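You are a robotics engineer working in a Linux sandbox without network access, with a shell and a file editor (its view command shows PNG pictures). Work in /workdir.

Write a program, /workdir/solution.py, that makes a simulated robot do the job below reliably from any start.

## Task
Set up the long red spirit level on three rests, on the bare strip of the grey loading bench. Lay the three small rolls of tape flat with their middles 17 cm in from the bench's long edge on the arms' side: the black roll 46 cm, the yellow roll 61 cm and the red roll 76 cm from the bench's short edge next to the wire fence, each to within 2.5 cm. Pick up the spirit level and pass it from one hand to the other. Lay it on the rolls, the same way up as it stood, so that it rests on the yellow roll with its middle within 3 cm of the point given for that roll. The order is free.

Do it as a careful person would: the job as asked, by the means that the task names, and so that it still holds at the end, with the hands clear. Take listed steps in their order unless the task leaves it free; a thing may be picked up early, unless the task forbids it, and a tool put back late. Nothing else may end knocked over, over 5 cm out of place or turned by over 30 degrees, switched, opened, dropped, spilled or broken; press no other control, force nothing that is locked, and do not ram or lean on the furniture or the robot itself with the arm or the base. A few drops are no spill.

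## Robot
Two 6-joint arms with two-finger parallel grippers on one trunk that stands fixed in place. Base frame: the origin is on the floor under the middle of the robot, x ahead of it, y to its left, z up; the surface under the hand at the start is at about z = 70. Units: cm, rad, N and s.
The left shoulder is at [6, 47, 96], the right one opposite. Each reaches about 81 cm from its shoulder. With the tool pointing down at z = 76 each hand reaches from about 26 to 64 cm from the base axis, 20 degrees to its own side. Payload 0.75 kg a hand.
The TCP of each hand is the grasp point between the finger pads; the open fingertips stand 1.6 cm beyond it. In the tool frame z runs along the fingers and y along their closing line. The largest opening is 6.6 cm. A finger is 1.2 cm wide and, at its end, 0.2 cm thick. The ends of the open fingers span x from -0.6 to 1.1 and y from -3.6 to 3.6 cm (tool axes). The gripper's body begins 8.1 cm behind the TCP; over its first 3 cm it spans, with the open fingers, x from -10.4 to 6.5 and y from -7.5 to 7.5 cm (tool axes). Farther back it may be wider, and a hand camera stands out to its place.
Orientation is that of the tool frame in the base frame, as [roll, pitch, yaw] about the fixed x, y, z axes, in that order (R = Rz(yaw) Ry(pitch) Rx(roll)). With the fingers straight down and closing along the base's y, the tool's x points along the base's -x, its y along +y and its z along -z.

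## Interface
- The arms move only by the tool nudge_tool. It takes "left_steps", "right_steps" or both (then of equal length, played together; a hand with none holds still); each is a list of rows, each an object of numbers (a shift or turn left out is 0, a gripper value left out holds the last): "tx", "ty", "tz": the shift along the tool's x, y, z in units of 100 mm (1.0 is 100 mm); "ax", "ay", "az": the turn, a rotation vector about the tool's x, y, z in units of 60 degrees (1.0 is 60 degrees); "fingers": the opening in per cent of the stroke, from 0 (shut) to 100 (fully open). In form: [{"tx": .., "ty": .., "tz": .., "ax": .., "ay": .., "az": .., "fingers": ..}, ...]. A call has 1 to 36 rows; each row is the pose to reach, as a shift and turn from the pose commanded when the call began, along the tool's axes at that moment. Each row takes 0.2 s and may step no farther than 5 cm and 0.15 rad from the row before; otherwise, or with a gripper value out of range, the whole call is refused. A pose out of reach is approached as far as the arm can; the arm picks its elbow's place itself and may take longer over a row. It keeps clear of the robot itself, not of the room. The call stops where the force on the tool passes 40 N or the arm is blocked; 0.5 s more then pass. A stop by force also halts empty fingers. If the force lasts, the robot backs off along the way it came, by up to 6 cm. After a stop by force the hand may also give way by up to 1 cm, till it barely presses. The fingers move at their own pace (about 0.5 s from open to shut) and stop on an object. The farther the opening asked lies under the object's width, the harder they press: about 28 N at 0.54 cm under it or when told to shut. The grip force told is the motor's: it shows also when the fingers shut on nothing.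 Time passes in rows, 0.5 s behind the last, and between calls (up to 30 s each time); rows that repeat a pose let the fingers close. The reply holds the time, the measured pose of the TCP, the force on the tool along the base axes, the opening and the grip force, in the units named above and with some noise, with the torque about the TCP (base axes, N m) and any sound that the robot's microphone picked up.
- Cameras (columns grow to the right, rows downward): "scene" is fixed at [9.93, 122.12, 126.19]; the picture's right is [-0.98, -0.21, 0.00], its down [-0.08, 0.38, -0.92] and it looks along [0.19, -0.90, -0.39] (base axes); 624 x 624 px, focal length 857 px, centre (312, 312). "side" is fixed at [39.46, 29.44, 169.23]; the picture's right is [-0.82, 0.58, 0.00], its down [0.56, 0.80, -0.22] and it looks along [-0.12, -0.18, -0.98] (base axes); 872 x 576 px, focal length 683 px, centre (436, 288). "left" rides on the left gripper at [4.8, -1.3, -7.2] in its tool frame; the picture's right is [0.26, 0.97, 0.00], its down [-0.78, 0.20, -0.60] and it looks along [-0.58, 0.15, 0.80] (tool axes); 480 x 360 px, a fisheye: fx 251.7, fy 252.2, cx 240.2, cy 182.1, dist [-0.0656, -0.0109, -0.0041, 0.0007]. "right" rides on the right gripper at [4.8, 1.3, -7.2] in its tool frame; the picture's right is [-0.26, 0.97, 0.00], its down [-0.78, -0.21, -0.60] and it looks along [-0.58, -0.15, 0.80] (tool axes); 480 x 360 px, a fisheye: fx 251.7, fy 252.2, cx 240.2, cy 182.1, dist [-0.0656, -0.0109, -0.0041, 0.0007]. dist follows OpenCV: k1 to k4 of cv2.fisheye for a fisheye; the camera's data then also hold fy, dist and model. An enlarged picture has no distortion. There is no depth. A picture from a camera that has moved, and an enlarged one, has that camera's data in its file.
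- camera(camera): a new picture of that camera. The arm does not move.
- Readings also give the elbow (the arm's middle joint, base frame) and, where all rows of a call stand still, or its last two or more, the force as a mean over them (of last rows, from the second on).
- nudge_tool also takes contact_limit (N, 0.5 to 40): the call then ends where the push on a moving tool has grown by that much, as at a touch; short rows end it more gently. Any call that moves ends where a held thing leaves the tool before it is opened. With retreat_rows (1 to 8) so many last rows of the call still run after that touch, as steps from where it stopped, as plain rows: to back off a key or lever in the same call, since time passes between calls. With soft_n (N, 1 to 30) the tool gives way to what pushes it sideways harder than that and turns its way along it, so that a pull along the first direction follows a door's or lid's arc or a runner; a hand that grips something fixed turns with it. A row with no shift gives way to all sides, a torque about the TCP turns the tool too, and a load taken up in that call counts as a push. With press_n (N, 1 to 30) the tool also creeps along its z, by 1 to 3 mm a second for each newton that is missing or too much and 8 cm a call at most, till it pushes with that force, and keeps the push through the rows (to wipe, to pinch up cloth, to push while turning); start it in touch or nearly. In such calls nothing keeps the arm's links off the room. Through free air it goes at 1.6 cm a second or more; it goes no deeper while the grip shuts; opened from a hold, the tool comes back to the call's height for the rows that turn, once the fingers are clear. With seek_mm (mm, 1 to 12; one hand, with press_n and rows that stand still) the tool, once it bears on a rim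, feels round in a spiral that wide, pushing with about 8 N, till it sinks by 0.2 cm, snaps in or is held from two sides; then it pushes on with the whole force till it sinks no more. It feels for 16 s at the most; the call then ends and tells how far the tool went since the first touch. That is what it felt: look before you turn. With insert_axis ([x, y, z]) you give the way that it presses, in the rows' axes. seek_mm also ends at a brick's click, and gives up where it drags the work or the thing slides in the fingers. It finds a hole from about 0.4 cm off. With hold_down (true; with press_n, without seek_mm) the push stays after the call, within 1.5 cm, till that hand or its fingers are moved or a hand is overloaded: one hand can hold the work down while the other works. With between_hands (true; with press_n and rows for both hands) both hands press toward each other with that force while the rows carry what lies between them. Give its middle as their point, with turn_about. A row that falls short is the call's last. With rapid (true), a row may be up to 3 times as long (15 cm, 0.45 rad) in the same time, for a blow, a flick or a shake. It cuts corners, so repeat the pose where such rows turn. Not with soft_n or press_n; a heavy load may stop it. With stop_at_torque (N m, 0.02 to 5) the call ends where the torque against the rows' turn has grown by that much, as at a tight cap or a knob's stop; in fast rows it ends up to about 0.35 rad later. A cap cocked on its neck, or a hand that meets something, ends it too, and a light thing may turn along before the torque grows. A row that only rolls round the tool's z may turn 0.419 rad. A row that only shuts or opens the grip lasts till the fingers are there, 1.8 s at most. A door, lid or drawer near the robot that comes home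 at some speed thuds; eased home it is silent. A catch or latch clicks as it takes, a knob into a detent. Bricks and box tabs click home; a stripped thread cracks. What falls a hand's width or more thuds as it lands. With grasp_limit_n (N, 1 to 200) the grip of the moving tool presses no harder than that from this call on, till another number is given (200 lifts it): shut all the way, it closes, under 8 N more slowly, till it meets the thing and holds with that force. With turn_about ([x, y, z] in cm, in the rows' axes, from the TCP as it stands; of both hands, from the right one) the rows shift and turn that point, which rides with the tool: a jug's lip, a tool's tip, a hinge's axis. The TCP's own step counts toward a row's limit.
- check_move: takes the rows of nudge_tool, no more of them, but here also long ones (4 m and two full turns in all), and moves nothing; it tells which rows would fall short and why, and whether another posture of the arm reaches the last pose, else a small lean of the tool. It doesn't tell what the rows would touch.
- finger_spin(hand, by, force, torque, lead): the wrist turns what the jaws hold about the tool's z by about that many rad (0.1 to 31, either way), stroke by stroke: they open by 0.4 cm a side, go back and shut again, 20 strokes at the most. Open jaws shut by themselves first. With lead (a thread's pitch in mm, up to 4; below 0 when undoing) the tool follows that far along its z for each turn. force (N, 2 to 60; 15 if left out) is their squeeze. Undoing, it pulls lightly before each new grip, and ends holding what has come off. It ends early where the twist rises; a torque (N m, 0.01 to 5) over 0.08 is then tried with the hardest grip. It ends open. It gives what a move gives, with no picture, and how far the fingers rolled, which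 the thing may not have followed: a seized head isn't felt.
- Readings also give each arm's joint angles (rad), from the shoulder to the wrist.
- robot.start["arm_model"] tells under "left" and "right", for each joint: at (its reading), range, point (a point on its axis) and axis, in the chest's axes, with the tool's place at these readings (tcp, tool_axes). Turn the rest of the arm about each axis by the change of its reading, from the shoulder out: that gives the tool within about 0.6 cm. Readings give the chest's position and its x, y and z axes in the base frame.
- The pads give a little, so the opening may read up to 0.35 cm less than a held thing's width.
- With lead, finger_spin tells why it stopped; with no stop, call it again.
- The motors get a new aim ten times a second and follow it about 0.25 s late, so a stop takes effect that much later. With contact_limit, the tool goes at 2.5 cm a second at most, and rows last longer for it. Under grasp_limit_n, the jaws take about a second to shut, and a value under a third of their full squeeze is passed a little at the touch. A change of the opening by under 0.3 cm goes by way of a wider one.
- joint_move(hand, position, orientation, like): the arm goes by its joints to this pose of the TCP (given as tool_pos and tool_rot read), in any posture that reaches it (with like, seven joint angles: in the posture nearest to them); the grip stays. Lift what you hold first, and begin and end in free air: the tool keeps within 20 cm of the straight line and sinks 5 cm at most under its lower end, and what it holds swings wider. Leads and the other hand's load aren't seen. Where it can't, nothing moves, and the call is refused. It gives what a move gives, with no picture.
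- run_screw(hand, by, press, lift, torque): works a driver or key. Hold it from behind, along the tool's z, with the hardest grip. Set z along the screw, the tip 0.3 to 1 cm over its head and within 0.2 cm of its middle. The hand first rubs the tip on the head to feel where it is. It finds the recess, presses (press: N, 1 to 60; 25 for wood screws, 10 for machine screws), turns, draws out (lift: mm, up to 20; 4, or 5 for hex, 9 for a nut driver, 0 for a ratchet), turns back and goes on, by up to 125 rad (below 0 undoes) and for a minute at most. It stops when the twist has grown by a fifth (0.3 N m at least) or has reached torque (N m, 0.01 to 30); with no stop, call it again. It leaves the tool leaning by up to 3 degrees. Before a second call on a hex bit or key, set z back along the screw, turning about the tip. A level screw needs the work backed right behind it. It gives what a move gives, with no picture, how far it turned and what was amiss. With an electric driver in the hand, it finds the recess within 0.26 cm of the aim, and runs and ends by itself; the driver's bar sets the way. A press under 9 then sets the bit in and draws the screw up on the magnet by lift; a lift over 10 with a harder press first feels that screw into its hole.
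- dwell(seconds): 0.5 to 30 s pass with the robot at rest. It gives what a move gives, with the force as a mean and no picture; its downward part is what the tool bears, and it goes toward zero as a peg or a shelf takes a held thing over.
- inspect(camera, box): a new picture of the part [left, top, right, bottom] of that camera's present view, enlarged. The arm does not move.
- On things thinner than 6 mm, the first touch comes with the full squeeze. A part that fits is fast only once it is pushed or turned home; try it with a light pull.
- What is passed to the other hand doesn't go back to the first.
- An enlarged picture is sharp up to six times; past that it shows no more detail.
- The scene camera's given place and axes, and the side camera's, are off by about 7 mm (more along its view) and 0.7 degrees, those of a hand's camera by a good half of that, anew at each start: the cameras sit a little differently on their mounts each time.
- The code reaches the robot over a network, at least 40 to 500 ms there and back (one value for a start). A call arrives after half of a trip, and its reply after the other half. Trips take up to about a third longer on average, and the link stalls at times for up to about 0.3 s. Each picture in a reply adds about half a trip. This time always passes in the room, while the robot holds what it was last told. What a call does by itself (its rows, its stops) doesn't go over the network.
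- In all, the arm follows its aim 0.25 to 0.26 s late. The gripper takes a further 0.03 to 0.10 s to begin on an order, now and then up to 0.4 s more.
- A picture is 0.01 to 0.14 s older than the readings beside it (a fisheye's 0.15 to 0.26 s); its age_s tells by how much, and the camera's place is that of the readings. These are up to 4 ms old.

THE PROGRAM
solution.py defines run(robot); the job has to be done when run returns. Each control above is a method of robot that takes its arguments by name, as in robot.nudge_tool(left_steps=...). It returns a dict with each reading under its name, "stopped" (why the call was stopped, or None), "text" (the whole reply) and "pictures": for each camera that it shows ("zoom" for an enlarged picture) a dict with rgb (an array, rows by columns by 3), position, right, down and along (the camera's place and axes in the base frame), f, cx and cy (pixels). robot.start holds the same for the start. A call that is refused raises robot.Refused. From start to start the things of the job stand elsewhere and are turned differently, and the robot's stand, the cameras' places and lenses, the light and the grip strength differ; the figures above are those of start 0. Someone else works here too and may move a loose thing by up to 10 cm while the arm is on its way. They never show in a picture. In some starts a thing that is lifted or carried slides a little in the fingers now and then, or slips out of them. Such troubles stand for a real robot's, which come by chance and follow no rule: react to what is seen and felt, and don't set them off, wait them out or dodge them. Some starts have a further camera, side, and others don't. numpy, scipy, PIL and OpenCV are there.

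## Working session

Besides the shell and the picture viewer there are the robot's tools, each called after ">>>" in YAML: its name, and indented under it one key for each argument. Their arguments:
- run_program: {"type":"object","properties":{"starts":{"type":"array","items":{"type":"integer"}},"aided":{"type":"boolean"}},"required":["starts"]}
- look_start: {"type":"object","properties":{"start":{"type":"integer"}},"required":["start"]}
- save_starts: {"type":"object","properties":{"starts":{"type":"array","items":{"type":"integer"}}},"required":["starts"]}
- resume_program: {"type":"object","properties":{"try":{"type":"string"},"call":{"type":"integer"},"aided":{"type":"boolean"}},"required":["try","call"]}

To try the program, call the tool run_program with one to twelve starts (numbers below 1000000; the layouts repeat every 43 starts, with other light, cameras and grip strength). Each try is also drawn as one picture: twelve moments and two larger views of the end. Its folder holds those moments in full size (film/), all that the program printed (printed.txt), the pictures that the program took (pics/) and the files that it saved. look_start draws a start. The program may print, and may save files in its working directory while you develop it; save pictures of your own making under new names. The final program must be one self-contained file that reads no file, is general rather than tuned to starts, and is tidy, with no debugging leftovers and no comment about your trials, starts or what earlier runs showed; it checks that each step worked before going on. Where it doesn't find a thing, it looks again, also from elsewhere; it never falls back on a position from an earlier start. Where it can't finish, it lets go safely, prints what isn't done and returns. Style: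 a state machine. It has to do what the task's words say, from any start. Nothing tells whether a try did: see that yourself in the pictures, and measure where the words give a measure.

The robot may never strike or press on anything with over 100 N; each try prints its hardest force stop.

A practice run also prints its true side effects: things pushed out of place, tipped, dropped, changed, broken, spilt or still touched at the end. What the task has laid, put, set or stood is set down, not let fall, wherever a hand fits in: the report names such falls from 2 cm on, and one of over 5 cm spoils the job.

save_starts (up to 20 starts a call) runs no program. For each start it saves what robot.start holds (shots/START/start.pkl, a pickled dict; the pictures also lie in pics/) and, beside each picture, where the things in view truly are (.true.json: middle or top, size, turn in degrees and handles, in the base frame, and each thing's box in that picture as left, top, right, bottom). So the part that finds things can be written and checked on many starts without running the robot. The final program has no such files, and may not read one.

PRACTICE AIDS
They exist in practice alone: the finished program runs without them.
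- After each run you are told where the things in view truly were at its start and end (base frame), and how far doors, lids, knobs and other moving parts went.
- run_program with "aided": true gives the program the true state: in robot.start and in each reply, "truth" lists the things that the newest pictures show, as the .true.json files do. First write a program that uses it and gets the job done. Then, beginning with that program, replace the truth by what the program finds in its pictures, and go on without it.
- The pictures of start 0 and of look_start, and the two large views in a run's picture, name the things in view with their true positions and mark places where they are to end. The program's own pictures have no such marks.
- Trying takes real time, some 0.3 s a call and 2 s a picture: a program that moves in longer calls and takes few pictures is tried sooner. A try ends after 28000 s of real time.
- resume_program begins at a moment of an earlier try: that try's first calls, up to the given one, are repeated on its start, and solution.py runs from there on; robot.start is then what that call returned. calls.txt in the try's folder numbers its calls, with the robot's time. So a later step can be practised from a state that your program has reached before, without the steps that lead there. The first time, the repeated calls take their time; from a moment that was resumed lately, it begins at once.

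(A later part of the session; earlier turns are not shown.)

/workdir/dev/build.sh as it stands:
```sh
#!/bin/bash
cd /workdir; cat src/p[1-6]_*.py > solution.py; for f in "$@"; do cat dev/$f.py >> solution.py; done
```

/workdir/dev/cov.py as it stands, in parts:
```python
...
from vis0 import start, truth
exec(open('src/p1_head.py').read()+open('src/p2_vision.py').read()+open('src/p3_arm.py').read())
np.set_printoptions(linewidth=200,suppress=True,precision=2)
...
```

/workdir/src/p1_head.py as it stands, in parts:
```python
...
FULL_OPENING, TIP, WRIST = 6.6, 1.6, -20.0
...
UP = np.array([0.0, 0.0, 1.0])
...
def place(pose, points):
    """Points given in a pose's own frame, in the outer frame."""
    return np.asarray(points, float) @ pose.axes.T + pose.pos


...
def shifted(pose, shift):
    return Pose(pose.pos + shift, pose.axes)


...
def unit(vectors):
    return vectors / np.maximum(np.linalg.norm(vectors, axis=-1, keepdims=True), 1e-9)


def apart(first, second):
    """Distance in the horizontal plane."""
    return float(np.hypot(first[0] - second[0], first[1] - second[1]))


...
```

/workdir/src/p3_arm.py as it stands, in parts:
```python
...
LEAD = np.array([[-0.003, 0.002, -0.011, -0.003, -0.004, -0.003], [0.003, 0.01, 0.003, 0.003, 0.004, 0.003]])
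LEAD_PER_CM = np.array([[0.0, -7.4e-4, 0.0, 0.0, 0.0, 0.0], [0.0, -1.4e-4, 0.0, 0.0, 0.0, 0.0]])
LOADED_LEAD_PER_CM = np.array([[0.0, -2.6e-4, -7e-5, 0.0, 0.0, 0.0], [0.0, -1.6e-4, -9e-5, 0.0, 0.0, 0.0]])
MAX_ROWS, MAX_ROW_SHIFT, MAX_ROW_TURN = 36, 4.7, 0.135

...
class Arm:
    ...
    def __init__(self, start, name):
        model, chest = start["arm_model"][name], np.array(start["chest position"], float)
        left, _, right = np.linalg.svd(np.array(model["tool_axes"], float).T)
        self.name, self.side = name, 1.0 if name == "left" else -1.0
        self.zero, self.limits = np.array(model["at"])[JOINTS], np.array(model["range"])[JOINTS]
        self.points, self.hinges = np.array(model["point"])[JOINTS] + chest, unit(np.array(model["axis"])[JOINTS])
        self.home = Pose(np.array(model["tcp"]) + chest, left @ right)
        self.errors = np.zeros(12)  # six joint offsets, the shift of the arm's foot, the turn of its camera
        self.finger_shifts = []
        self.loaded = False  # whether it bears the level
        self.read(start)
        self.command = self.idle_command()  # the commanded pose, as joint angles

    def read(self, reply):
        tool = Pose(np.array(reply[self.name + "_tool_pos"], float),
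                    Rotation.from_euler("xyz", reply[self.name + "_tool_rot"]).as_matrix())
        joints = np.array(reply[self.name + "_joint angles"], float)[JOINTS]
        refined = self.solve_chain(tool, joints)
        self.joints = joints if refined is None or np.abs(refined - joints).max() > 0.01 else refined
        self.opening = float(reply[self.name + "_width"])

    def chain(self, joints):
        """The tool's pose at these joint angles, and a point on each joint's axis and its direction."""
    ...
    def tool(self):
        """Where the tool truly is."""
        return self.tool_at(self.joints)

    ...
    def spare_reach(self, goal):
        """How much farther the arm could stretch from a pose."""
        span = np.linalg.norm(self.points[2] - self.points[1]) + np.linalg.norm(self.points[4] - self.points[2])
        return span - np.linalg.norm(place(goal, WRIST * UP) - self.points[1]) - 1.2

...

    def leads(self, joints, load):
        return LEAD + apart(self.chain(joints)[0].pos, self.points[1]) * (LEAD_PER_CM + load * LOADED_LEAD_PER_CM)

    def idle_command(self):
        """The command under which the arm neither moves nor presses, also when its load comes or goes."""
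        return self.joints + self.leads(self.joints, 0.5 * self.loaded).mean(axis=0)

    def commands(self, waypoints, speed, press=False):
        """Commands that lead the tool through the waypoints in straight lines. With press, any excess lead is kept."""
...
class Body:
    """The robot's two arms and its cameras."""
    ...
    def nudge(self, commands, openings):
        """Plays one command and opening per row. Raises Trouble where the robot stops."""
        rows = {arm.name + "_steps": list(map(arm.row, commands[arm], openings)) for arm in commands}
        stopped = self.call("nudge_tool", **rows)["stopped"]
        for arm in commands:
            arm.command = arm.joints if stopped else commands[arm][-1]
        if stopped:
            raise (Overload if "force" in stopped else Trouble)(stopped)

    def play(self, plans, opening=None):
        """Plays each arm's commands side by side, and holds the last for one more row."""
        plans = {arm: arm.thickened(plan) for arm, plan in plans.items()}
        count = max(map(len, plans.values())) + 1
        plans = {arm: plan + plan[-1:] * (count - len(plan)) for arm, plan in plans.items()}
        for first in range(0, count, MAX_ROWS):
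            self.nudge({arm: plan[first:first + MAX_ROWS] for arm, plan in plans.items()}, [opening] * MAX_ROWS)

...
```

>>> resume_program:
  try: "runs/010_start25"
  call: 160
  aided: true

```text
start 25: the program ran to its end; ended at 308 s after 33 calls; force stops 8, the hardest at 40 N; side effects: none; picture: runs/011_start25/film.png
truly, at the start (base frame, cm): insulating tape middle [59.5, 26.5, 70.9], turned 19.0 degrees; loading bench bare strip top [49.5, 5.0, 70.0], turned 90.0 degrees; insulating tape middle [50.5, -15.1, 70.9], turned 25.0 degrees; insulating tape middle [54.0, -5.6, 70.9], turned 76.0 degrees; spirit level middle [38.5, 15.0, 72.6], turned 90.0 degrees; battery cell middle [78.2, 23.7, 84.7], turned 90.0 degrees; battery cell middle [78.2, 11.3, 84.7], turned 90.0 degrees
truly, at the end (base frame, cm): insulating tape middle [52.4, 19.6, 70.9], turned 19.0 degrees; loading bench bare strip top [49.5, 5.0, 70.0], turned 90.0 degrees; insulating tape middle [52.4, -9.5, 70.9], turned 38.0 degrees; insulating tape middle [52.2, 4.8, 70.9], turned 84.0 degrees; spirit level middle [38.9, 15.7, 72.6], turned 91.0 degrees; microfibre cloth middle [49.8, 51.8, 70.3], its own corners [[40.5, 61.6, 70.3], [39.9, 43.0, 70.3], [58.5, 42.3, 70.3], [59.1, 60.9, 70.3]], 100% lying open; battery cell middle [78.2, 11.3, 84.7], turned 90.0 degrees; battery cell middle [78.3, -1.2, 84.7], turned 90.0 degrees; battery cell middle [78.2, 23.7, 84.7], turned 90.0 degrees; battery cell middle [78.3, -13.6, 84.7], turned 90.0 degrees
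lift v 1.5 spare 3.0>3.1 STOP stopped in row 5 (righ |F| 12 miss [-0.1 -0.3 -3.3] w 2.16
down v 4.0 spare 3.1>2.9 ok |F| 21 miss [0.2 0.2 0.5] w 2.16
lift v 3.0 spare 2.9>3.1 STOP stopped in row 4 (righ |F| 7 miss [-0.2 -0.3 -3.3] w 2.16
down v 4.0 spare 3.1>2.9 ok |F| 18 miss [0.3 0.3 0.5] w 2.16
lift out v 5.0 spare 2.9>2.8 STOP stopped in row 5 (righ |F| 12 miss [-0.1 -0.4 -2.6] w 2.16
retract v 1.0 spare 2.8>3.1 STOP stopped in row 3 (righ |F| 10 miss [ 1.4  1.7 -3.3] w 2.16
out v 5.0 spare 3.1>3.1 STOP stopped in row 4 (righ |F| 10 miss [-0.2 -0.6 -3.3] w 2.16
retract v 2.0 spare 3.1>3.5 STOP stopped in row 3 (righ |F| 22 miss [ 1.   1.  -3.3] w 2.16
out v 5.0 spare 3.5>3.2 STOP stopped in row 7 (righ |F| 4 miss [-0.3 -0.6 -2.4] w 2.16
retract v 4.0 spare 3.2>3.8 STOP stopped in row 3 (righ |F| 24 miss [ 0.6  0.7 -3.2] w 2.16
out v 5.0 spare 3.8>3.2 ok |F| 31 miss [-0.2 -0.3 -1.6] w 2.16
down v 4.0 spare 3.2>2.8 ok |F| 24 miss [0.3 0.5 1. ] w 2.16
off v 3.0 spare 2.6>6.5 ok |F| 22 miss [0.3 0.3 0.9] w 5.16
out v 5.0 spare 6.5>2.1 ok |F| 27 miss [0.1 0.3 0.9] w 5.16
  back v 1.5 spare 2.1>3.5 ok |F| 26 miss [0.2 0.2 1. ] w 5.16
out v 5.0 spare 3.5>2.1 ok |F| 26 miss [0.1 0.3 0.9] w 5.16
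  back v 3.0 spare 2.1>3.5 ok |F| 20 miss [0.3 0.1 0.8] w 5.16
out v 5.0 spare 3.5>2.0 ok |F| 26 miss [0.2 0.4 0.9] w 5.16
  back v 7.0 spare 2.0>3.5 ok |F| 27 miss [0.2 0.2 1. ] w 5.16
out v 5.0 spare 3.5>1.0 ok |F| 29 miss [0.2 0.3 1. ] w 5.16
  back v 1.5 spare 1.0>2.5 ok |F| 31 miss [0.1 0.1 0.9] w 5.16
out v 5.0 spare 2.5>1.0 ok |F| 29 miss [0.2 0.3 1. ] w 5.16
  back v 3.0 spare 1.0>2.5 ok |F| 27 miss [0.2 0.2 1. ] w 5.16
out v 5.0 spare 2.5>0.8 ok |F| 29 miss [0.2 0.5 0.9] w 5.16
  back v 7.0 spare 0.8>2.3 ok |F| 31 miss [0.3 0.3 0.9] w 5.16
out v 5.0 spare 2.3>0.0 ok |F| 7 miss [0.3 0.5 0.9] w 5.16
  back v 1.5 spare 0.0>1.8 ok |F| 18 miss [0.3 0.2 1. ] w 5.16
out v 5.0 spare 1.8>0.3 ok |F| 31 miss [0.2 0.3 0.9] w 5.16
  back v 3.0 spare 0.3>1.7 ok |F| 30 miss [0.3 0.3 1. ] w 5.16
out v 5.0 spare 1.7>0.3 ok |F| 31 miss [0.3 0.3 0.9] w 5.16
  back v 7.0 spare 0.3>1.8 ok |F| 32 miss [0.1 0.2 1.1] w 5.16
```

```bash
cd /workdir && python3 - <<'EOF'
p='src/p3_arm.py'; s=open(p).read()
s=s.replace('''MAX_ROWS, MAX_ROW''','''SAG_PER_CM = np.array([0.0, -2e-4, -7e-5, 0.0, 0.0, 0.0])  # the lead at the start, and after a stop
MAX_ROWS, MAX_ROW''')
s=s.replace("self.command = self.idle_command()  # the","self.command = self.resting_command()  # the")
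s=s.replace('''    def leads(self, joints, load):
        return LEAD + apart(self.chain(joints)[0].pos, self.points[1]) * (LEAD_PER_CM + load * LOADED_LEAD_PER_CM)
''','''    def reach(self, joints):
        return apart(self.chain(joints)[0].pos, self.points[1])

    def leads(self, joints, load):
        return LEAD + self.reach(joints) * (LEAD_PER_CM + load * LOADED_LEAD_PER_CM)

    def resting_command(self):
        return self.joints + self.reach(self.joints) * SAG_PER_CM
''')
s=s.replace("arm.command = arm.joints if stopped else","arm.command = arm.resting_command() if stopped else")
open(p,'w').write(s)
EOF
cat > dev/e5.py <<'EOF'


def _exp(robot):
    body=Body(robot); arm=body.right
    arm.command=arm.joints+arm.leads(arm.joints,0)[1]*[0,1,0,0,0,0]+[0,0,-0.01,0,0,0]
    def go(label,way,speed,quiet=False):
        s0=arm.spare_reach(arm.tool)
        try: body.play({arm:arm.commands(way,speed)}); res='ok'
        except Trouble as t: res='STOP '+str(t)[:18]
        F=np.array(_rec[0].last['right_wrist_force'])
        if not quiet or res!='ok': print(label,'v',speed,'spare %.1f>%.1f'%(s0,arm.spare_reach(arm.tool)),res,'|F| %.0f'%np.linalg.norm(F),'miss',(arm.tool.pos-way[-1].pos).round(1),'w',arm.opening)
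    def radial(p):
        d=place(p,WRIST*UP)-arm.points[1]; return unit(d*[1,1,0])
    arm.loaded=True; base=arm.tool
    go('lift out',[shifted(base,3.5*UP+0.6*radial(base))],2.0)
    go('lift out',[shifted(base,3.5*UP+0.6*radial(base))],2.0)
    low=shifted(base,1.5*UP)
    for k in range(4):
        if arm.spare_reach(arm.tool)<6: go('in',[shifted(low,-5*radial(low))],1.0)
    for spare in(7.0,6.0,5.0,4.0,3.0):
        p=shifted(low,(arm.spare_reach(low)-spare)*radial(low)); q=shifted(p,2.5*UP)
        for v,w in((5.0,9.0),(2.5,3.0)):
            go('set',[q,p],5.0,True); go('lift',[q],v); go('set',[shifted(q,-1*radial(q)),q],2.0,True); go('   retract',[shifted(q,-4*radial(q))],w)
_run=_exp
EOF
dev/build.sh rec e5
```

```text
(no output)
```

>>> resume_program:
  try: "runs/010_start25"
  call: 160
  aided: true

```text
start 25: the program ran to its end; ended at 341 s after 43 calls; force stops 0; side effects: none; picture: runs/012_start25/film.png
truly, at the start (base frame, cm): insulating tape middle [59.5, 26.5, 70.9], turned 19.0 degrees; loading bench bare strip top [49.5, 5.0, 70.0], turned 90.0 degrees; insulating tape middle [50.5, -15.1, 70.9], turned 25.0 degrees; insulating tape middle [54.0, -5.6, 70.9], turned 76.0 degrees; spirit level middle [38.5, 15.0, 72.6], turned 90.0 degrees; battery cell middle [78.2, 23.7, 84.7], turned 90.0 degrees; battery cell middle [78.2, 11.3, 84.7], turned 90.0 degrees
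truly, at the end (base frame, cm): insulating tape middle [52.4, 19.6, 70.9], turned 19.0 degrees; loading bench bare strip top [49.5, 5.0, 70.0], turned 90.0 degrees; insulating tape middle [52.4, -9.5, 70.9], turned 38.0 degrees; insulating tape middle [52.2, 4.8, 70.9], turned 84.0 degrees; spirit level middle [38.0, 13.5, 72.6], turned 90.0 degrees; microfibre cloth middle [49.8, 51.8, 70.3], its own corners [[40.5, 61.6, 70.3], [39.9, 43.0, 70.3], [58.5, 42.3, 70.3], [59.1, 60.9, 70.3]], 100% lying open; battery cell middle [78.2, 11.3, 84.7], turned 90.0 degrees; battery cell middle [78.3, -1.2, 84.7], turned 90.0 degrees
lift out v 2.0 spare 3.0>2.6 ok |F| 16 miss [ 0.1 -0.   0.2] w 2.15
lift out v 2.0 spare 2.6>2.6 ok |F| 7 miss [0.1 0.  0.3] w 2.15
in v 1.0 spare 2.6>8.1 ok |F| 24 miss [0.2 0.4 0.9] w 2.15
lift v 5.0 spare 6.9>7.1 ok |F| 26 miss [0.1 0.  0.2] w 2.15
   retract v 9.0 spare 7.2>11.1 ok |F| 24 miss [-0.   0.2  0.1] w 2.15
lift v 2.5 spare 7.0>7.2 ok |F| 26 miss [ 0.  -0.   0.2] w 2.15
   retract v 3.0 spare 7.2>11.1 ok |F| 24 miss [0.  0.  0.2] w 2.15
lift v 5.0 spare 5.9>6.2 ok |F| 26 miss [ 0.1 -0.   0.1] w 2.15
   retract v 9.0 spare 6.1>10.1 ok |F| 25 miss [0.1 0.1 0.1] w 2.15
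lift v 2.5 spare 5.8>6.2 ok |F| 27 miss [ 0.1 -0.   0.2] w 2.15
   retract v 3.0 spare 6.2>10.1 ok |F| 25 miss [0.2 0.  0.1] w 2.15
lift v 5.0 spare 4.9>5.2 ok |F| 28 miss [0.1 0.1 0.2] w 2.15
   retract v 9.0 spare 5.1>7.0 STOP stopped in row 4 ( |F| 17 miss [1.6 2.2 1.6] w 0.0
lift v 2.5 spare 4.6>4.8 ok |F| 23 miss [0.3 0.3 0.5] w 0.0
   retract v 3.0 spare 4.8>8.8 ok |F| 22 miss [0.3 0.3 0.4] w 0.0
lift v 5.0 spare 3.6>3.8 ok |F| 23 miss [0.2 0.3 0.5] w 0.0
   retract v 9.0 spare 3.7>7.8 ok |F| 23 miss [0.2 0.3 0.5] w 0.0
lift v 2.5 spare 3.5>3.8 ok |F| 20 miss [0.2 0.3 0.4] w 0.0
   retract v 3.0 spare 3.9>7.7 ok |F| 23 miss [0.3 0.3 0.4] w 0.0
lift v 5.0 spare 2.7>2.8 ok |F| 28 miss [0.1 0.4 0.5] w 0.0
   retract v 9.0 spare 2.9>6.9 ok |F| 24 miss [0.1 0.3 0.5] w 0.0
lift v 2.5 spare 2.7>2.9 ok |F| 28 miss [0.2 0.3 0.5] w 0.0
   retract v 3.0 spare 2.8>6.8 ok |F| 24 miss [0.1 0.4 0.5] w 0.0
```

```bash
cd /workdir && ls && wc -l src/*.py && cat src/p1_head.py src/p2_vision.py
```

```text
dev
my
pics
runs
sheet.py
shots
solution.py
src
src_v0
src_v1
src_v2
start0
summ.py
  138 src/p1_head.py
  296 src/p2_vision.py
  221 src/p3_arm.py
  210 src/p4_scene.py
  240 src/p5_plan.py
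  305 src/p6_job.py
 1410 total
"""Lay three rolls of tape in a row on the bench, pass the spirit level from hand to hand and rest it on them.

Units are cm and rad, in the robot's base frame. The hand cameras find the things and the bench's
edges, and the same pictures calibrate the arms' joint offsets. The job itself is a state machine (Job).
"""
import enum
import itertools
import math
from collections import namedtuple

import cv2
import numpy as np
from scipy.spatial import KDTree
from scipy.spatial.transform import Rotation

# The task's measures: from the bench's edge on the arms' side, and from its edge at the fence (to the right).
GOAL_INSET = 17.0
GOAL_ALONG = {"black": 46.0, "yellow": 61.0, "red": 76.0}
ROLLS, LEVEL = tuple(GOAL_ALONG), "level"

# Sizes of the things.
BENCH_TOP, BENCH_LENGTH, STRIP_DEPTH = 70.0, 122.0, 30.0
TRAY_TOP, CELLS_INSET, CELLS_TOP = 80.0, 34.5, 95.5
PLATE_FRONT, PLATE_TOP = 16.5, 83.0
ROLL_RADIUS, ROLL_HOLE, ROLL_HEIGHT = 3.1, 1.7, 1.9
LEVEL_HALF = np.array([22.5, 1.1, 2.6])
LEVEL_RED, LEVEL_NOTCH = 21.65, 2.35

# The gripper. Finger points are (x, distance out from the pad, z) in the tool frame.
FULL_OPENING, TIP, WRIST = 6.6, 1.6, -20.0
HAND_BOXES = (([-3.0, -7.5, -11.0], [3.0, 7.5, -8.1]),  # the fingers' rail
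              ([-11.5, -2.6, -15.0], [-3.0, 2.6, -8.8]),  # the bracket on its front
              ([3.0, -2.6, -9.5], [6.8, 2.6, -7.6]),  # the camera
              ([3.5, -2.6, -7.6], [5.8, 2.6, -6.2]),  # its lens
              ([-3.5, -3.5, -23.0], [3.5, 3.5, -11.0]))  # the wrist
FINGER_HULL = np.array([[x, y, z] for z, xs, ys in ((TIP, (-0.3, 0.85), (0.0, 0.3)), (-3.5, (-2.3, 2.4), (0.2, 2.4)),
                                                    (-8.0, (-3.0, 3.0), (0.3, 2.6))) for x in xs for y in ys])
FINGER_EDGES = (([-0.17, 0.0, TIP], [0.8, 0.0, TIP], [0.0, -1.0, 0.3]),
                ([-0.17, 0.0, TIP], [-1.04, 0.23, -0.9], [-1.0, -1.0, 0.0]),
                ([0.8, 0.22, TIP], [1.31, 1.29, -0.9], [1.0, 1.0, 0.5]))

UP = np.array([0.0, 0.0, 1.0])
Pose = namedtuple("Pose", "pos axes")


# ---------------------------------------------------------------- geometry

def turn(vector):
    """The rotation matrix of a rotation vector."""
    return cv2.Rodrigues(np.asarray(vector, float))[0]


def turn_of(matrix):
    """The rotation vector of a rotation matrix."""
    return Rotation.from_matrix(matrix).as_rotvec()


def compose(outer, inner):
    return Pose(outer.pos + outer.axes @ inner.pos, outer.axes @ inner.axes)


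def inverse(pose):
    return Pose(-pose.axes.T @ pose.pos, pose.axes.T)


def place(pose, points):
    """Points given in a pose's own frame, in the outer frame."""
    return np.asarray(points, float) @ pose.axes.T + pose.pos


def within(pose, points):
    """Points of the outer frame, in a pose's own frame."""
    return (np.asarray(points, float) - pose.pos) @ pose.axes


def shifted(pose, shift):
    return Pose(pose.pos + shift, pose.axes)


def backed(tool, distance):
    return shifted(tool, -distance * tool.axes[:, 2])


def blend(first, second, part):
    return Pose(first.pos + part * (second.pos - first.pos),
                first.axes @ turn(part * turn_of(first.axes.T @ second.axes)))


def flat_pose(x, y, z, yaw=0.0):
    return Pose(np.array([x, y, z], float), turn(yaw * UP))


def yaw_of(pose):
    return math.atan2(pose.axes[1, 0], pose.axes[0, 0])


def tipped(pose, angle):
    """A pose turned about its own x."""
    return Pose(pose.pos, pose.axes @ turn([angle, 0.0, 0.0]))


def tip_of(pose):
    """How far a pose is turned about its own x, to the nearest quarter turn."""
    return round(math.atan2(pose.axes[2, 1], pose.axes[2, 2]) / (math.pi / 2)) * math.pi / 2


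def effort(first, second):
    """The length of the way between two poses, with a turn counted like a shift."""
    return max(np.linalg.norm(second.pos - first.pos), 30.0 * np.linalg.norm(turn_of(first.axes.T @ second.axes)))


def tool_axes(heading, lean):
    """Fingers down, leaning forward toward a heading; the hand camera looks that way."""
    return turn(heading * UP) @ turn([0.0, -lean, 0.0]) @ np.diag([-1.0, 1.0, -1.0])


def unit(vectors):
    return vectors / np.maximum(np.linalg.norm(vectors, axis=-1, keepdims=True), 1e-9)


def apart(first, second):
    """Distance in the horizontal plane."""
    return float(np.hypot(first[0] - second[0], first[1] - second[1]))


def ramp(values, low, high):
    return np.clip((values - low) / (high - low), 0.0, 1.0)


def box_points(low, high, step):
    """A grid of points that fills a box."""
    lines = [np.linspace(a, b, max(2, round((b - a) / step) + 1)) for a, b in zip(low, high)]
    return np.array(list(itertools.product(*lines)))


def finger_points(points, opening, side):
    return (np.asarray(points, float) + [0.0, opening / 2, 0.0]) * [1.0, side, 1.0]


# ---------------------------------------------------------------- pictures

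Fit = namedtuple("Fit", "pose support count pixels")
ROLL_SUPPORT = {"black": 0.68, "yellow": 0.62, "red": 0.5}


def sample(image, pixels):
    pixels = np.asarray(pixels, np.float32)
    grid = pixels if pixels.ndim == 3 else pixels[None]
    values = cv2.remap(image, grid[..., 0], grid[..., 1], cv2.INTER_LINEAR)
    return values if pixels.ndim == 3 else values[0]


def flat_grid(xs, ys, z):
    return np.stack(np.broadcast_arrays(xs[:, None], ys[None, :], z), axis=-1)


class View:
    """A picture, its camera model and the best estimate of where the camera was (pose)."""

    def __init__(self, picture):
        left, _, right = np.linalg.svd(np.column_stack([picture["right"], picture["down"], picture["along"]]))
        self.read = self.pose = Pose(np.array(picture["position"], float), left @ right)
        self.focal = np.array([picture["f"], picture.get("fy", picture["f"])], float)
        self.centre = np.array([picture["cx"], picture["cy"]], float) - 0.5
        self.fisheye = np.array(picture["dist"], float) if picture.get("model") == "fisheye" else None
        rgb = cv2.GaussianBlur(np.asarray(picture["rgb"], np.float32), (0, 0), 0.7)
        rows, columns = np.indices(rgb.shape[:2])
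        self.free = np.zeros(rgb.shape[:2], np.float32)
        self.free[3:-3, 3:-3] = 1.0
        if self.fisheye is not None:
            self.free[np.hypot(columns - self.centre[0], rows - self.centre[1]) > 0.92 * self.focal[0]] = 0.0
        self.tone = rgb / self.bench_colour(rgb)
        red, green, blue = np.moveaxis(self.tone, 2, 0)
        self.pale = self.tone.min(axis=2)
        self.redness = (red - green) / (red + green + 0.1)
        self.yellowness = (np.minimum(red, green) - blue) / (np.minimum(red, green) + blue + 0.1)

    def bench_colour(self, rgb):
        """The colour of the bench, which is the palest large area at its height in front of the robot."""
        pixels = self.project(flat_grid(np.arange(25.0, 60.0), np.arange(-50.0, 50.0), BENCH_TOP)).reshape(-1, 2)
        colours = sample(rgb, pixels)[sample(self.free, pixels) > 0.99]
        if len(colours) < 30:
            colours = rgb[self.free > 0]
        low, high = np.percentile(colours.min(axis=1), [65, 90])
        chosen = colours[(colours.min(axis=1) >= low) & (colours.min(axis=1) <= high)]
        return np.maximum(np.median(chosen, axis=0), 1.0)

    def to_pixels(self, local):
        """Pixels of points given in the camera's own frame."""
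        radius = np.maximum(np.hypot(local[..., 0], local[..., 1]), 1e-9)
        angle = np.minimum(np.arctan2(radius, local[..., 2]), 1.45)
        if self.fisheye is None:
            spread = np.tan(angle)
        else:
            spread = angle * np.polyval(np.r_[self.fisheye[::-1], 1.0], angle ** 2)
        return local[..., :2] * (spread / radius)[..., None] * self.focal + self.centre

    def project(self, points):
        return self.to_pixels(within(self.pose, points))

    def rays(self, pixels):
        """Unit rays of pixels, in the camera's own frame."""
        offset = (pixels - self.centre) / self.focal
        spread = np.linalg.norm(offset, axis=-1)
        angle = np.arctan(spread)
        if self.fisheye is not None:
            for _ in range(12):
                angle = spread / np.polyval(np.r_[self.fisheye[::-1], 1.0], angle ** 2)
        return np.column_stack([unit(offset) * np.sin(angle)[:, None], np.cos(angle)])

    def hide(self, corners, margin):
        """Takes the picture of a convex body out of the area that is searched."""
        points = np.vstack([np.linspace(a, b, 8) for a, b in itertools.combinations(corners, 2)])
        hull = cv2.convexHull(self.project(points).astype(np.int32))
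        cv2.fillConvexPoly(self.free, hull, 0.0)
        cv2.polylines(self.free, [hull], True, 0.0, 2 * margin)

    def sees(self, points):
        return sample(self.free, self.project(points)) > 0.99


def straight_edge(start, end, outward, step):
    """Points of an outline, with the direction along it and the one out of the thing."""
    start, end = np.asarray(start, float), np.asarray(end, float)
    count = max(2, round(float(np.linalg.norm(end - start)) / step))
    points = start + (end - start) * ((np.arange(count) + 0.5) / count)[:, None]
    return np.stack(np.broadcast_arrays(points, unit(end - start), np.asarray(outward, float)))


def match_edges(view, image, outline, reach, least):
    """Looks across an outline for the steepest outward rise. Gives pixels, normals, and masks: seen, matched."""
    points, along, outward = outline
    pixels = view.project(points)
    normals = unit(view.project(points + 0.02 * along) - pixels)[:, ::-1] * [1.0, -1.0]
    normals *= np.sign(np.sum((view.project(points + 0.02 * outward) - pixels) * normals, axis=1))[:, None]
    offsets = np.arange(-reach - 1.5, reach + 1.6, 0.5)
    track = pixels[:, None] + offsets[None, :, None] * normals[:, None]
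    profile, free = sample(image, track), sample(view.free, track) > 0.99
    rise = (profile[:, 4:] - profile[:, :-4]) * (free[:, 4:] & free[:, :-4])
    best, index = np.clip(rise.argmax(axis=1), 1, rise.shape[1] - 2), np.arange(len(points))
    before, peak, after = rise[index, best - 1], rise[index, best], rise[index, best + 1]
    offset = offsets[2:-2][best] + 0.25 * (after - before) / np.maximum(2 * peak - before - after, 1e-6)
    middle = len(offsets) // 2
    seen = free[:, middle - 3:middle + 4].all(axis=1)
    matched = seen & (peak > least) & (np.minimum(before, after) > 0) & (peak >= np.maximum(before, after))
    return pixels + np.where(matched, offset, 0.0)[:, None] * normals, normals, seen, matched


def fit_outline(view, image, outline_of, start, freedom, reaches, least):
    """Moves a thing until its outline lies on the edges in the picture.

    outline_of gives the outline in the thing's frame for an eye in that frame; freedom holds how far it may
    shift along, and turn about, its own axes. Support is the share of the visible outline that found an edge.
    """
    freedom = np.asarray(freedom, float)
    change = np.zeros(6)

    def moved(values):
        return compose(start, Pose((values * freedom)[:3], turn((values * freedom)[3:])))

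    for reach in reaches:
        pose = moved(change)
        local = outline_of(within(pose, view.pose.pos))
        outline = place(pose, local[0]), local[1] @ pose.axes.T, local[2] @ pose.axes.T
        pixels, normals, seen, matched = match_edges(view, image, outline, reach, least)
        if matched.sum() < 5:
            return Fit(start, 0.0, 0, pixels[matched])
        points, pixels, normals = local[0][matched], pixels[matched], normals[matched]

        def misses(values):
            return np.sum((view.project(place(moved(values), points)) - pixels) * normals, axis=1)

        for _ in range(4):
            miss = misses(change)
            slopes = np.column_stack([(misses(change + 1e-3 * step) - miss) / 1e-3 for step in np.eye(6)])
            weighted = slopes / (1 + (miss / max(0.6, reach / 3)) ** 2)[:, None]
            change -= np.linalg.solve(weighted.T @ slopes + np.eye(6), weighted.T @ miss + change)
    close = np.abs(misses(change)) < 1.2
    return Fit(moved(change), close.sum() / seen.sum(), int(close.sum()), pixels[close])


def find_fingers(view, tool, opening):
    """Where the fingertips show the tool to be, as a shift along its own axes; None where they don't show."""
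    outline = np.concatenate([straight_edge(finger_points(a, opening, side), finger_points(b, opening, side),
                                            np.multiply(out, [1.0, side, 1.0]), 0.2)[:, 1:-1]
                              for side in (-1, 1) for a, b, out in FINGER_EDGES], axis=1)
    fit = fit_outline(view, view.tone[..., 1].copy(), lambda eye: outline, tool, [0.5, 0.5, 0.5, 0, 0, 0],
                      (24, 14, 7, 3, 2), 0.1)
    return within(tool, fit.pose.pos) if fit.support > 0.7 else None


def roll_outline(eye):
    angles = np.arange(48) * 2 * math.pi / 48
    outward = np.column_stack([np.cos(angles), np.sin(angles), 0 * angles])
    points = ROLL_RADIUS * outward
    points[outward @ eye < ROLL_RADIUS, 2] = ROLL_HEIGHT
    return np.stack([points, np.cross(UP, outward), outward])


def ring_mean(values, free, inner, outer, step):
    """The mean of a map over a ring round each of its cells, and the share of that ring which is in view."""
    span = np.arange(-math.ceil(outer / step), math.ceil(outer / step) + 1) * step
    radius = np.hypot(span[:, None], span[None, :])
    kernel = ((radius >= inner) & (radius <= outer)).astype(np.float32)
    share = cv2.filter2D(free, -1, kernel / kernel.sum(), borderType=cv2.BORDER_CONSTANT)
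    total = cv2.filter2D(values * free, -1, kernel / kernel.sum(), borderType=cv2.BORDER_CONSTANT)
    return total / np.maximum(share, 0.05), share


def find_roll(view, colour, area):
    """The roll of a colour, lying flat within (x, x, y, y): a Fit with the middle of its underside, or None."""
    step = 0.2
    xs, ys = np.arange(area[0] - 5, area[1] + 5, step), np.arange(area[2] - 5, area[3] + 5, step)
    pixels = view.project(flat_grid(xs, ys, BENCH_TOP + ROLL_HEIGHT))
    free = (sample(view.free, pixels) > 0.99).astype(np.float32)
    if colour == "black":
        tone = sample(view.tone, pixels)
        tape = ramp(-tone.max(axis=2), -0.75, -0.55) * ramp(-np.ptp(tone, axis=2), -0.2, -0.1)
        core = ramp(tone[..., 0] - tone[..., 2], 0.04, 0.16) * ramp(-sample(view.redness, pixels), -0.25, -0.15)
        unlike = 1 - ring_mean(core, free, ROLL_HOLE, ROLL_HOLE + 0.35, step)[0]
    else:
        tape = (ramp(sample(view.redness, pixels), 0.15, 0.28) if colour == "red" else
                ramp(sample(view.yellowness, pixels), 0.15, 0.3) * ramp(sample(view.tone, pixels)[..., 0], 0.4, 0.7))
        unlike = ring_mean(tape, free, 0.0, ROLL_HOLE - 0.3, step)[0]
    body, share = ring_mean(tape, free, ROLL_HOLE + 0.55, ROLL_RADIUS - 0.15, step)
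    around = ring_mean(tape, free, ROLL_RADIUS + 0.4, ROLL_RADIUS + 1.2, step)[0]
    score = (body - 0.8 * unlike - 0.6 * around) * ramp(share, 0.25, 0.6)
    for _ in range(3):
        row, column = np.unravel_index(score.argmax(), score.shape)
        if score[row, column] < 0.15:
            break
        guess = flat_pose(xs[row], ys[column], BENCH_TOP)
        size = view.focal[0] / np.linalg.norm(guess.pos - view.pose.pos)
        fit = fit_outline(view, view.pale, roll_outline, guess, [1, 1, 1, 0, 0, 0], (max(3.0, 0.7 * size), 3, 2), 0.06)
        if fit.support > ROLL_SUPPORT[colour] and fit.count >= 16 and np.linalg.norm(fit.pose.pos - guess.pos) < 3.0:
            return fit
        score[np.hypot(xs[:, None] - xs[row], ys[None, :] - ys[column]) < 2.0] = 0.0
    return None


def level_outline(eye):
    """The outline of the level's red part; its x runs along it and its z through the vial."""
    edges, step = [], min(0.8, 0.05 * float(np.linalg.norm(eye)))
    facing = {(axis, sign): sign * eye[axis] > LEVEL_HALF[axis] for axis in (1, 2) for sign in (-1, 1)}
    for side, top, end in itertools.product((-1, 1), repeat=3):
        corner = LEVEL_HALF * [0, side, top]
        if facing[1, side] != facing[2, top]:
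            near = LEVEL_NOTCH + 0.5 if top > 0 else 0.0
            edges.append(straight_edge(corner + [end * near, 0, 0], corner + [end * (LEVEL_RED - 0.5), 0, 0],
                                       [0, side, top], step))
    for (axis, sign), end in itertools.product([key for key in facing if facing[key]], (-1, 1)):
        middle = np.array([end * LEVEL_RED, 0.0, 0.0]) + sign * LEVEL_HALF[axis] * np.eye(3)[axis]
        half = 0.8 * LEVEL_HALF[3 - axis] * np.eye(3)[3 - axis]
        edges.append(straight_edge(middle - half, middle + half, [end, 0, 0], 0.5))
    if facing[2, 1] and abs(eye[0]) > LEVEL_NOTCH:
        rim = np.array([math.copysign(LEVEL_NOTCH, eye[0]), 0.0, LEVEL_HALF[2]])
        edges.append(straight_edge(rim - [0, 0.4, 0], rim + [0, 0.4, 0], [-rim[0], 0, 0], 0.3))
    return np.concatenate(edges, axis=1) if edges else np.zeros((3, 1, 3))


def centre_level(view, guess, near):
    """Slides the level along its axis to where its ends and its vial show, else to a point. Gives a score too."""
    step = 0.3
    run = np.arange(-110.0, 110.0, step)
    body, vial = (place(guess, run[:, None] * [1.0, 0.0, 0.0] + height * UP) for height in (2.1, 1.4))
    red = np.sign(sample(view.redness, view.project(body)) - 0.22) * view.sees(body)
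    green = (sample(view.yellowness * (view.redness < 0.02), view.project(vial)) > 0.3) * view.sees(vial)
    reach = np.abs(np.arange(-90, 91)) * step
    score = (np.convolve(red, (reach > LEVEL_NOTCH) * np.sign(LEVEL_RED - reach), "same")
             + 5.0 * np.convolve(green, np.maximum(1.0 - (reach / 3.0) ** 2, 0.0), "same")
             - 0.6 * np.abs(run - within(guess, near)[0]))
    return score.max(), shifted(guess, run[score.argmax()] * guess.axes[:, 0])


def fit_level(view, guess, freedom):
    """The level near a pose: a Fit, or None."""
    fit = fit_outline(view, -view.redness, level_outline, guess, freedom, (20, 10, 5), 0.05)
    fit = fit_outline(view, -view.redness, level_outline, centre_level(view, fit.pose, guess.pos)[1], freedom, (8, 4, 2), 0.05)
    return fit if fit.support > 0.55 and fit.count >= 25 else None


def find_level(view, area, near, base, lying):
    """The level on a surface at the height base, standing or else lying on a side: a Fit, or None."""
    step = 0.3
    height, width = 2 * LEVEL_HALF[[1, 2] if lying else [2, 1]]
    xs, ys = np.arange(area[0], area[1], step), np.arange(area[2], area[3], step)
    red = ((view.redness > 0.22) * view.free).astype(np.float32)
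    solid = np.logical_and.reduce([sample(red, view.project(flat_grid(xs, ys, base + part * height))) > 0.5
                                   for part in (0.1, 0.5, 0.9)])
    cells = flat_grid(xs, ys, base)[solid][:, :2]
    if len(cells) * step ** 2 < 6 * width:
        return None
    bands = []
    for yaw in np.radians(np.arange(0.0, 180.0, 1.0)):
        across = cells @ [-math.sin(yaw), math.cos(yaw)]
        counts = np.convolve(np.bincount(((across - across.min()) / step).astype(int)), np.ones(round(width / step)))
        bands.append((counts.max(), yaw, across.min() + (counts.argmax() + 1) * step - width / 2))
    _, yaw, across = max(bands)
    line = flat_pose(-across * math.sin(yaw), across * math.cos(yaw), base + height / 2, yaw)
    tips = (-math.pi / 2, math.pi / 2) if lying else (0.0,)
    _, guess = max((centre_level(view, tipped(line, tip), near) for tip in tips), key=lambda option: option[0])
    return fit_level(view, guess, [1.0, 0.03, 1.5, 0.0, 0.1, 0.002] if lying else [1.0, 1.5, 0.03, 0.0, 0.002, 0.1])


def find_bench_edge(view, edge, length, slack):
    """Pixels of one of the bench's edges, or None. The edge runs along the pose's x; the bench lies toward its y."""
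    step = 0.25
    along, across = np.arange(1.0, length - 1.0, 0.5), np.arange(-slack - 1.0, slack + 1.0, step)
    pixels = view.project(place(edge, flat_grid(along, across, 0.0)))
    plain = (view.free * (view.redness < 0.1) * (view.yellowness < 0.2)).astype(np.float32)
    usable = cv2.erode((sample(plain, pixels) > 0.99).astype(np.uint8), np.ones((1, 7), np.uint8))[:, 2:-2]
    pale = sample(view.pale, pixels)
    rise = ramp(pale[:, 4:] - pale[:, :-4], 0.04, 0.25) * ramp(pale[:, 4:], 0.6, 0.8) * usable
    rows, columns = np.nonzero(rise)
    if len(rows) < 20:
        return None
    lines = []
    for slope in np.arange(-1.0, 1.001, 0.025) * min(0.16, 0.02 * slack):
        offset = across[2:-2][columns] - slope * along[rows]
        votes = np.convolve(np.bincount(((offset - offset.min()) / step).astype(int), rise[rows, columns]), [1, 2, 1], "same")
        lines.append((votes.max(), slope, offset.min() + (votes.argmax() + 0.5) * step))
    _, slope, offset = max(lines)
    guess = compose(edge, flat_pose(0.0, offset, 0.0, math.atan(slope)))
    outline = straight_edge([1.0, 0, 0], [length - 1.0, 0, 0], [0, -1, 0], 1.0)
    points = place(guess, outline[0])
    keep = np.linalg.norm(points - view.pose.pos, axis=1) < 50.0
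    for side in (-0.8, 0.8):
        keep &= sample(plain, view.project(points + side * guess.axes[:, 1])) > 0.99
    keep &= sample(view.pale, view.project(points + 0.8 * guess.axes[:, 1])) > 0.65
    if keep.sum() < 10:
        return None
    fit = fit_outline(view, -view.pale, lambda eye: outline[:, keep], guess, [0, 1.0, 0, 0, 0, 0.05], (4, 2), 0.05)
    return fit.pixels if fit.support > 0.5 and fit.count >= 10 else None
```

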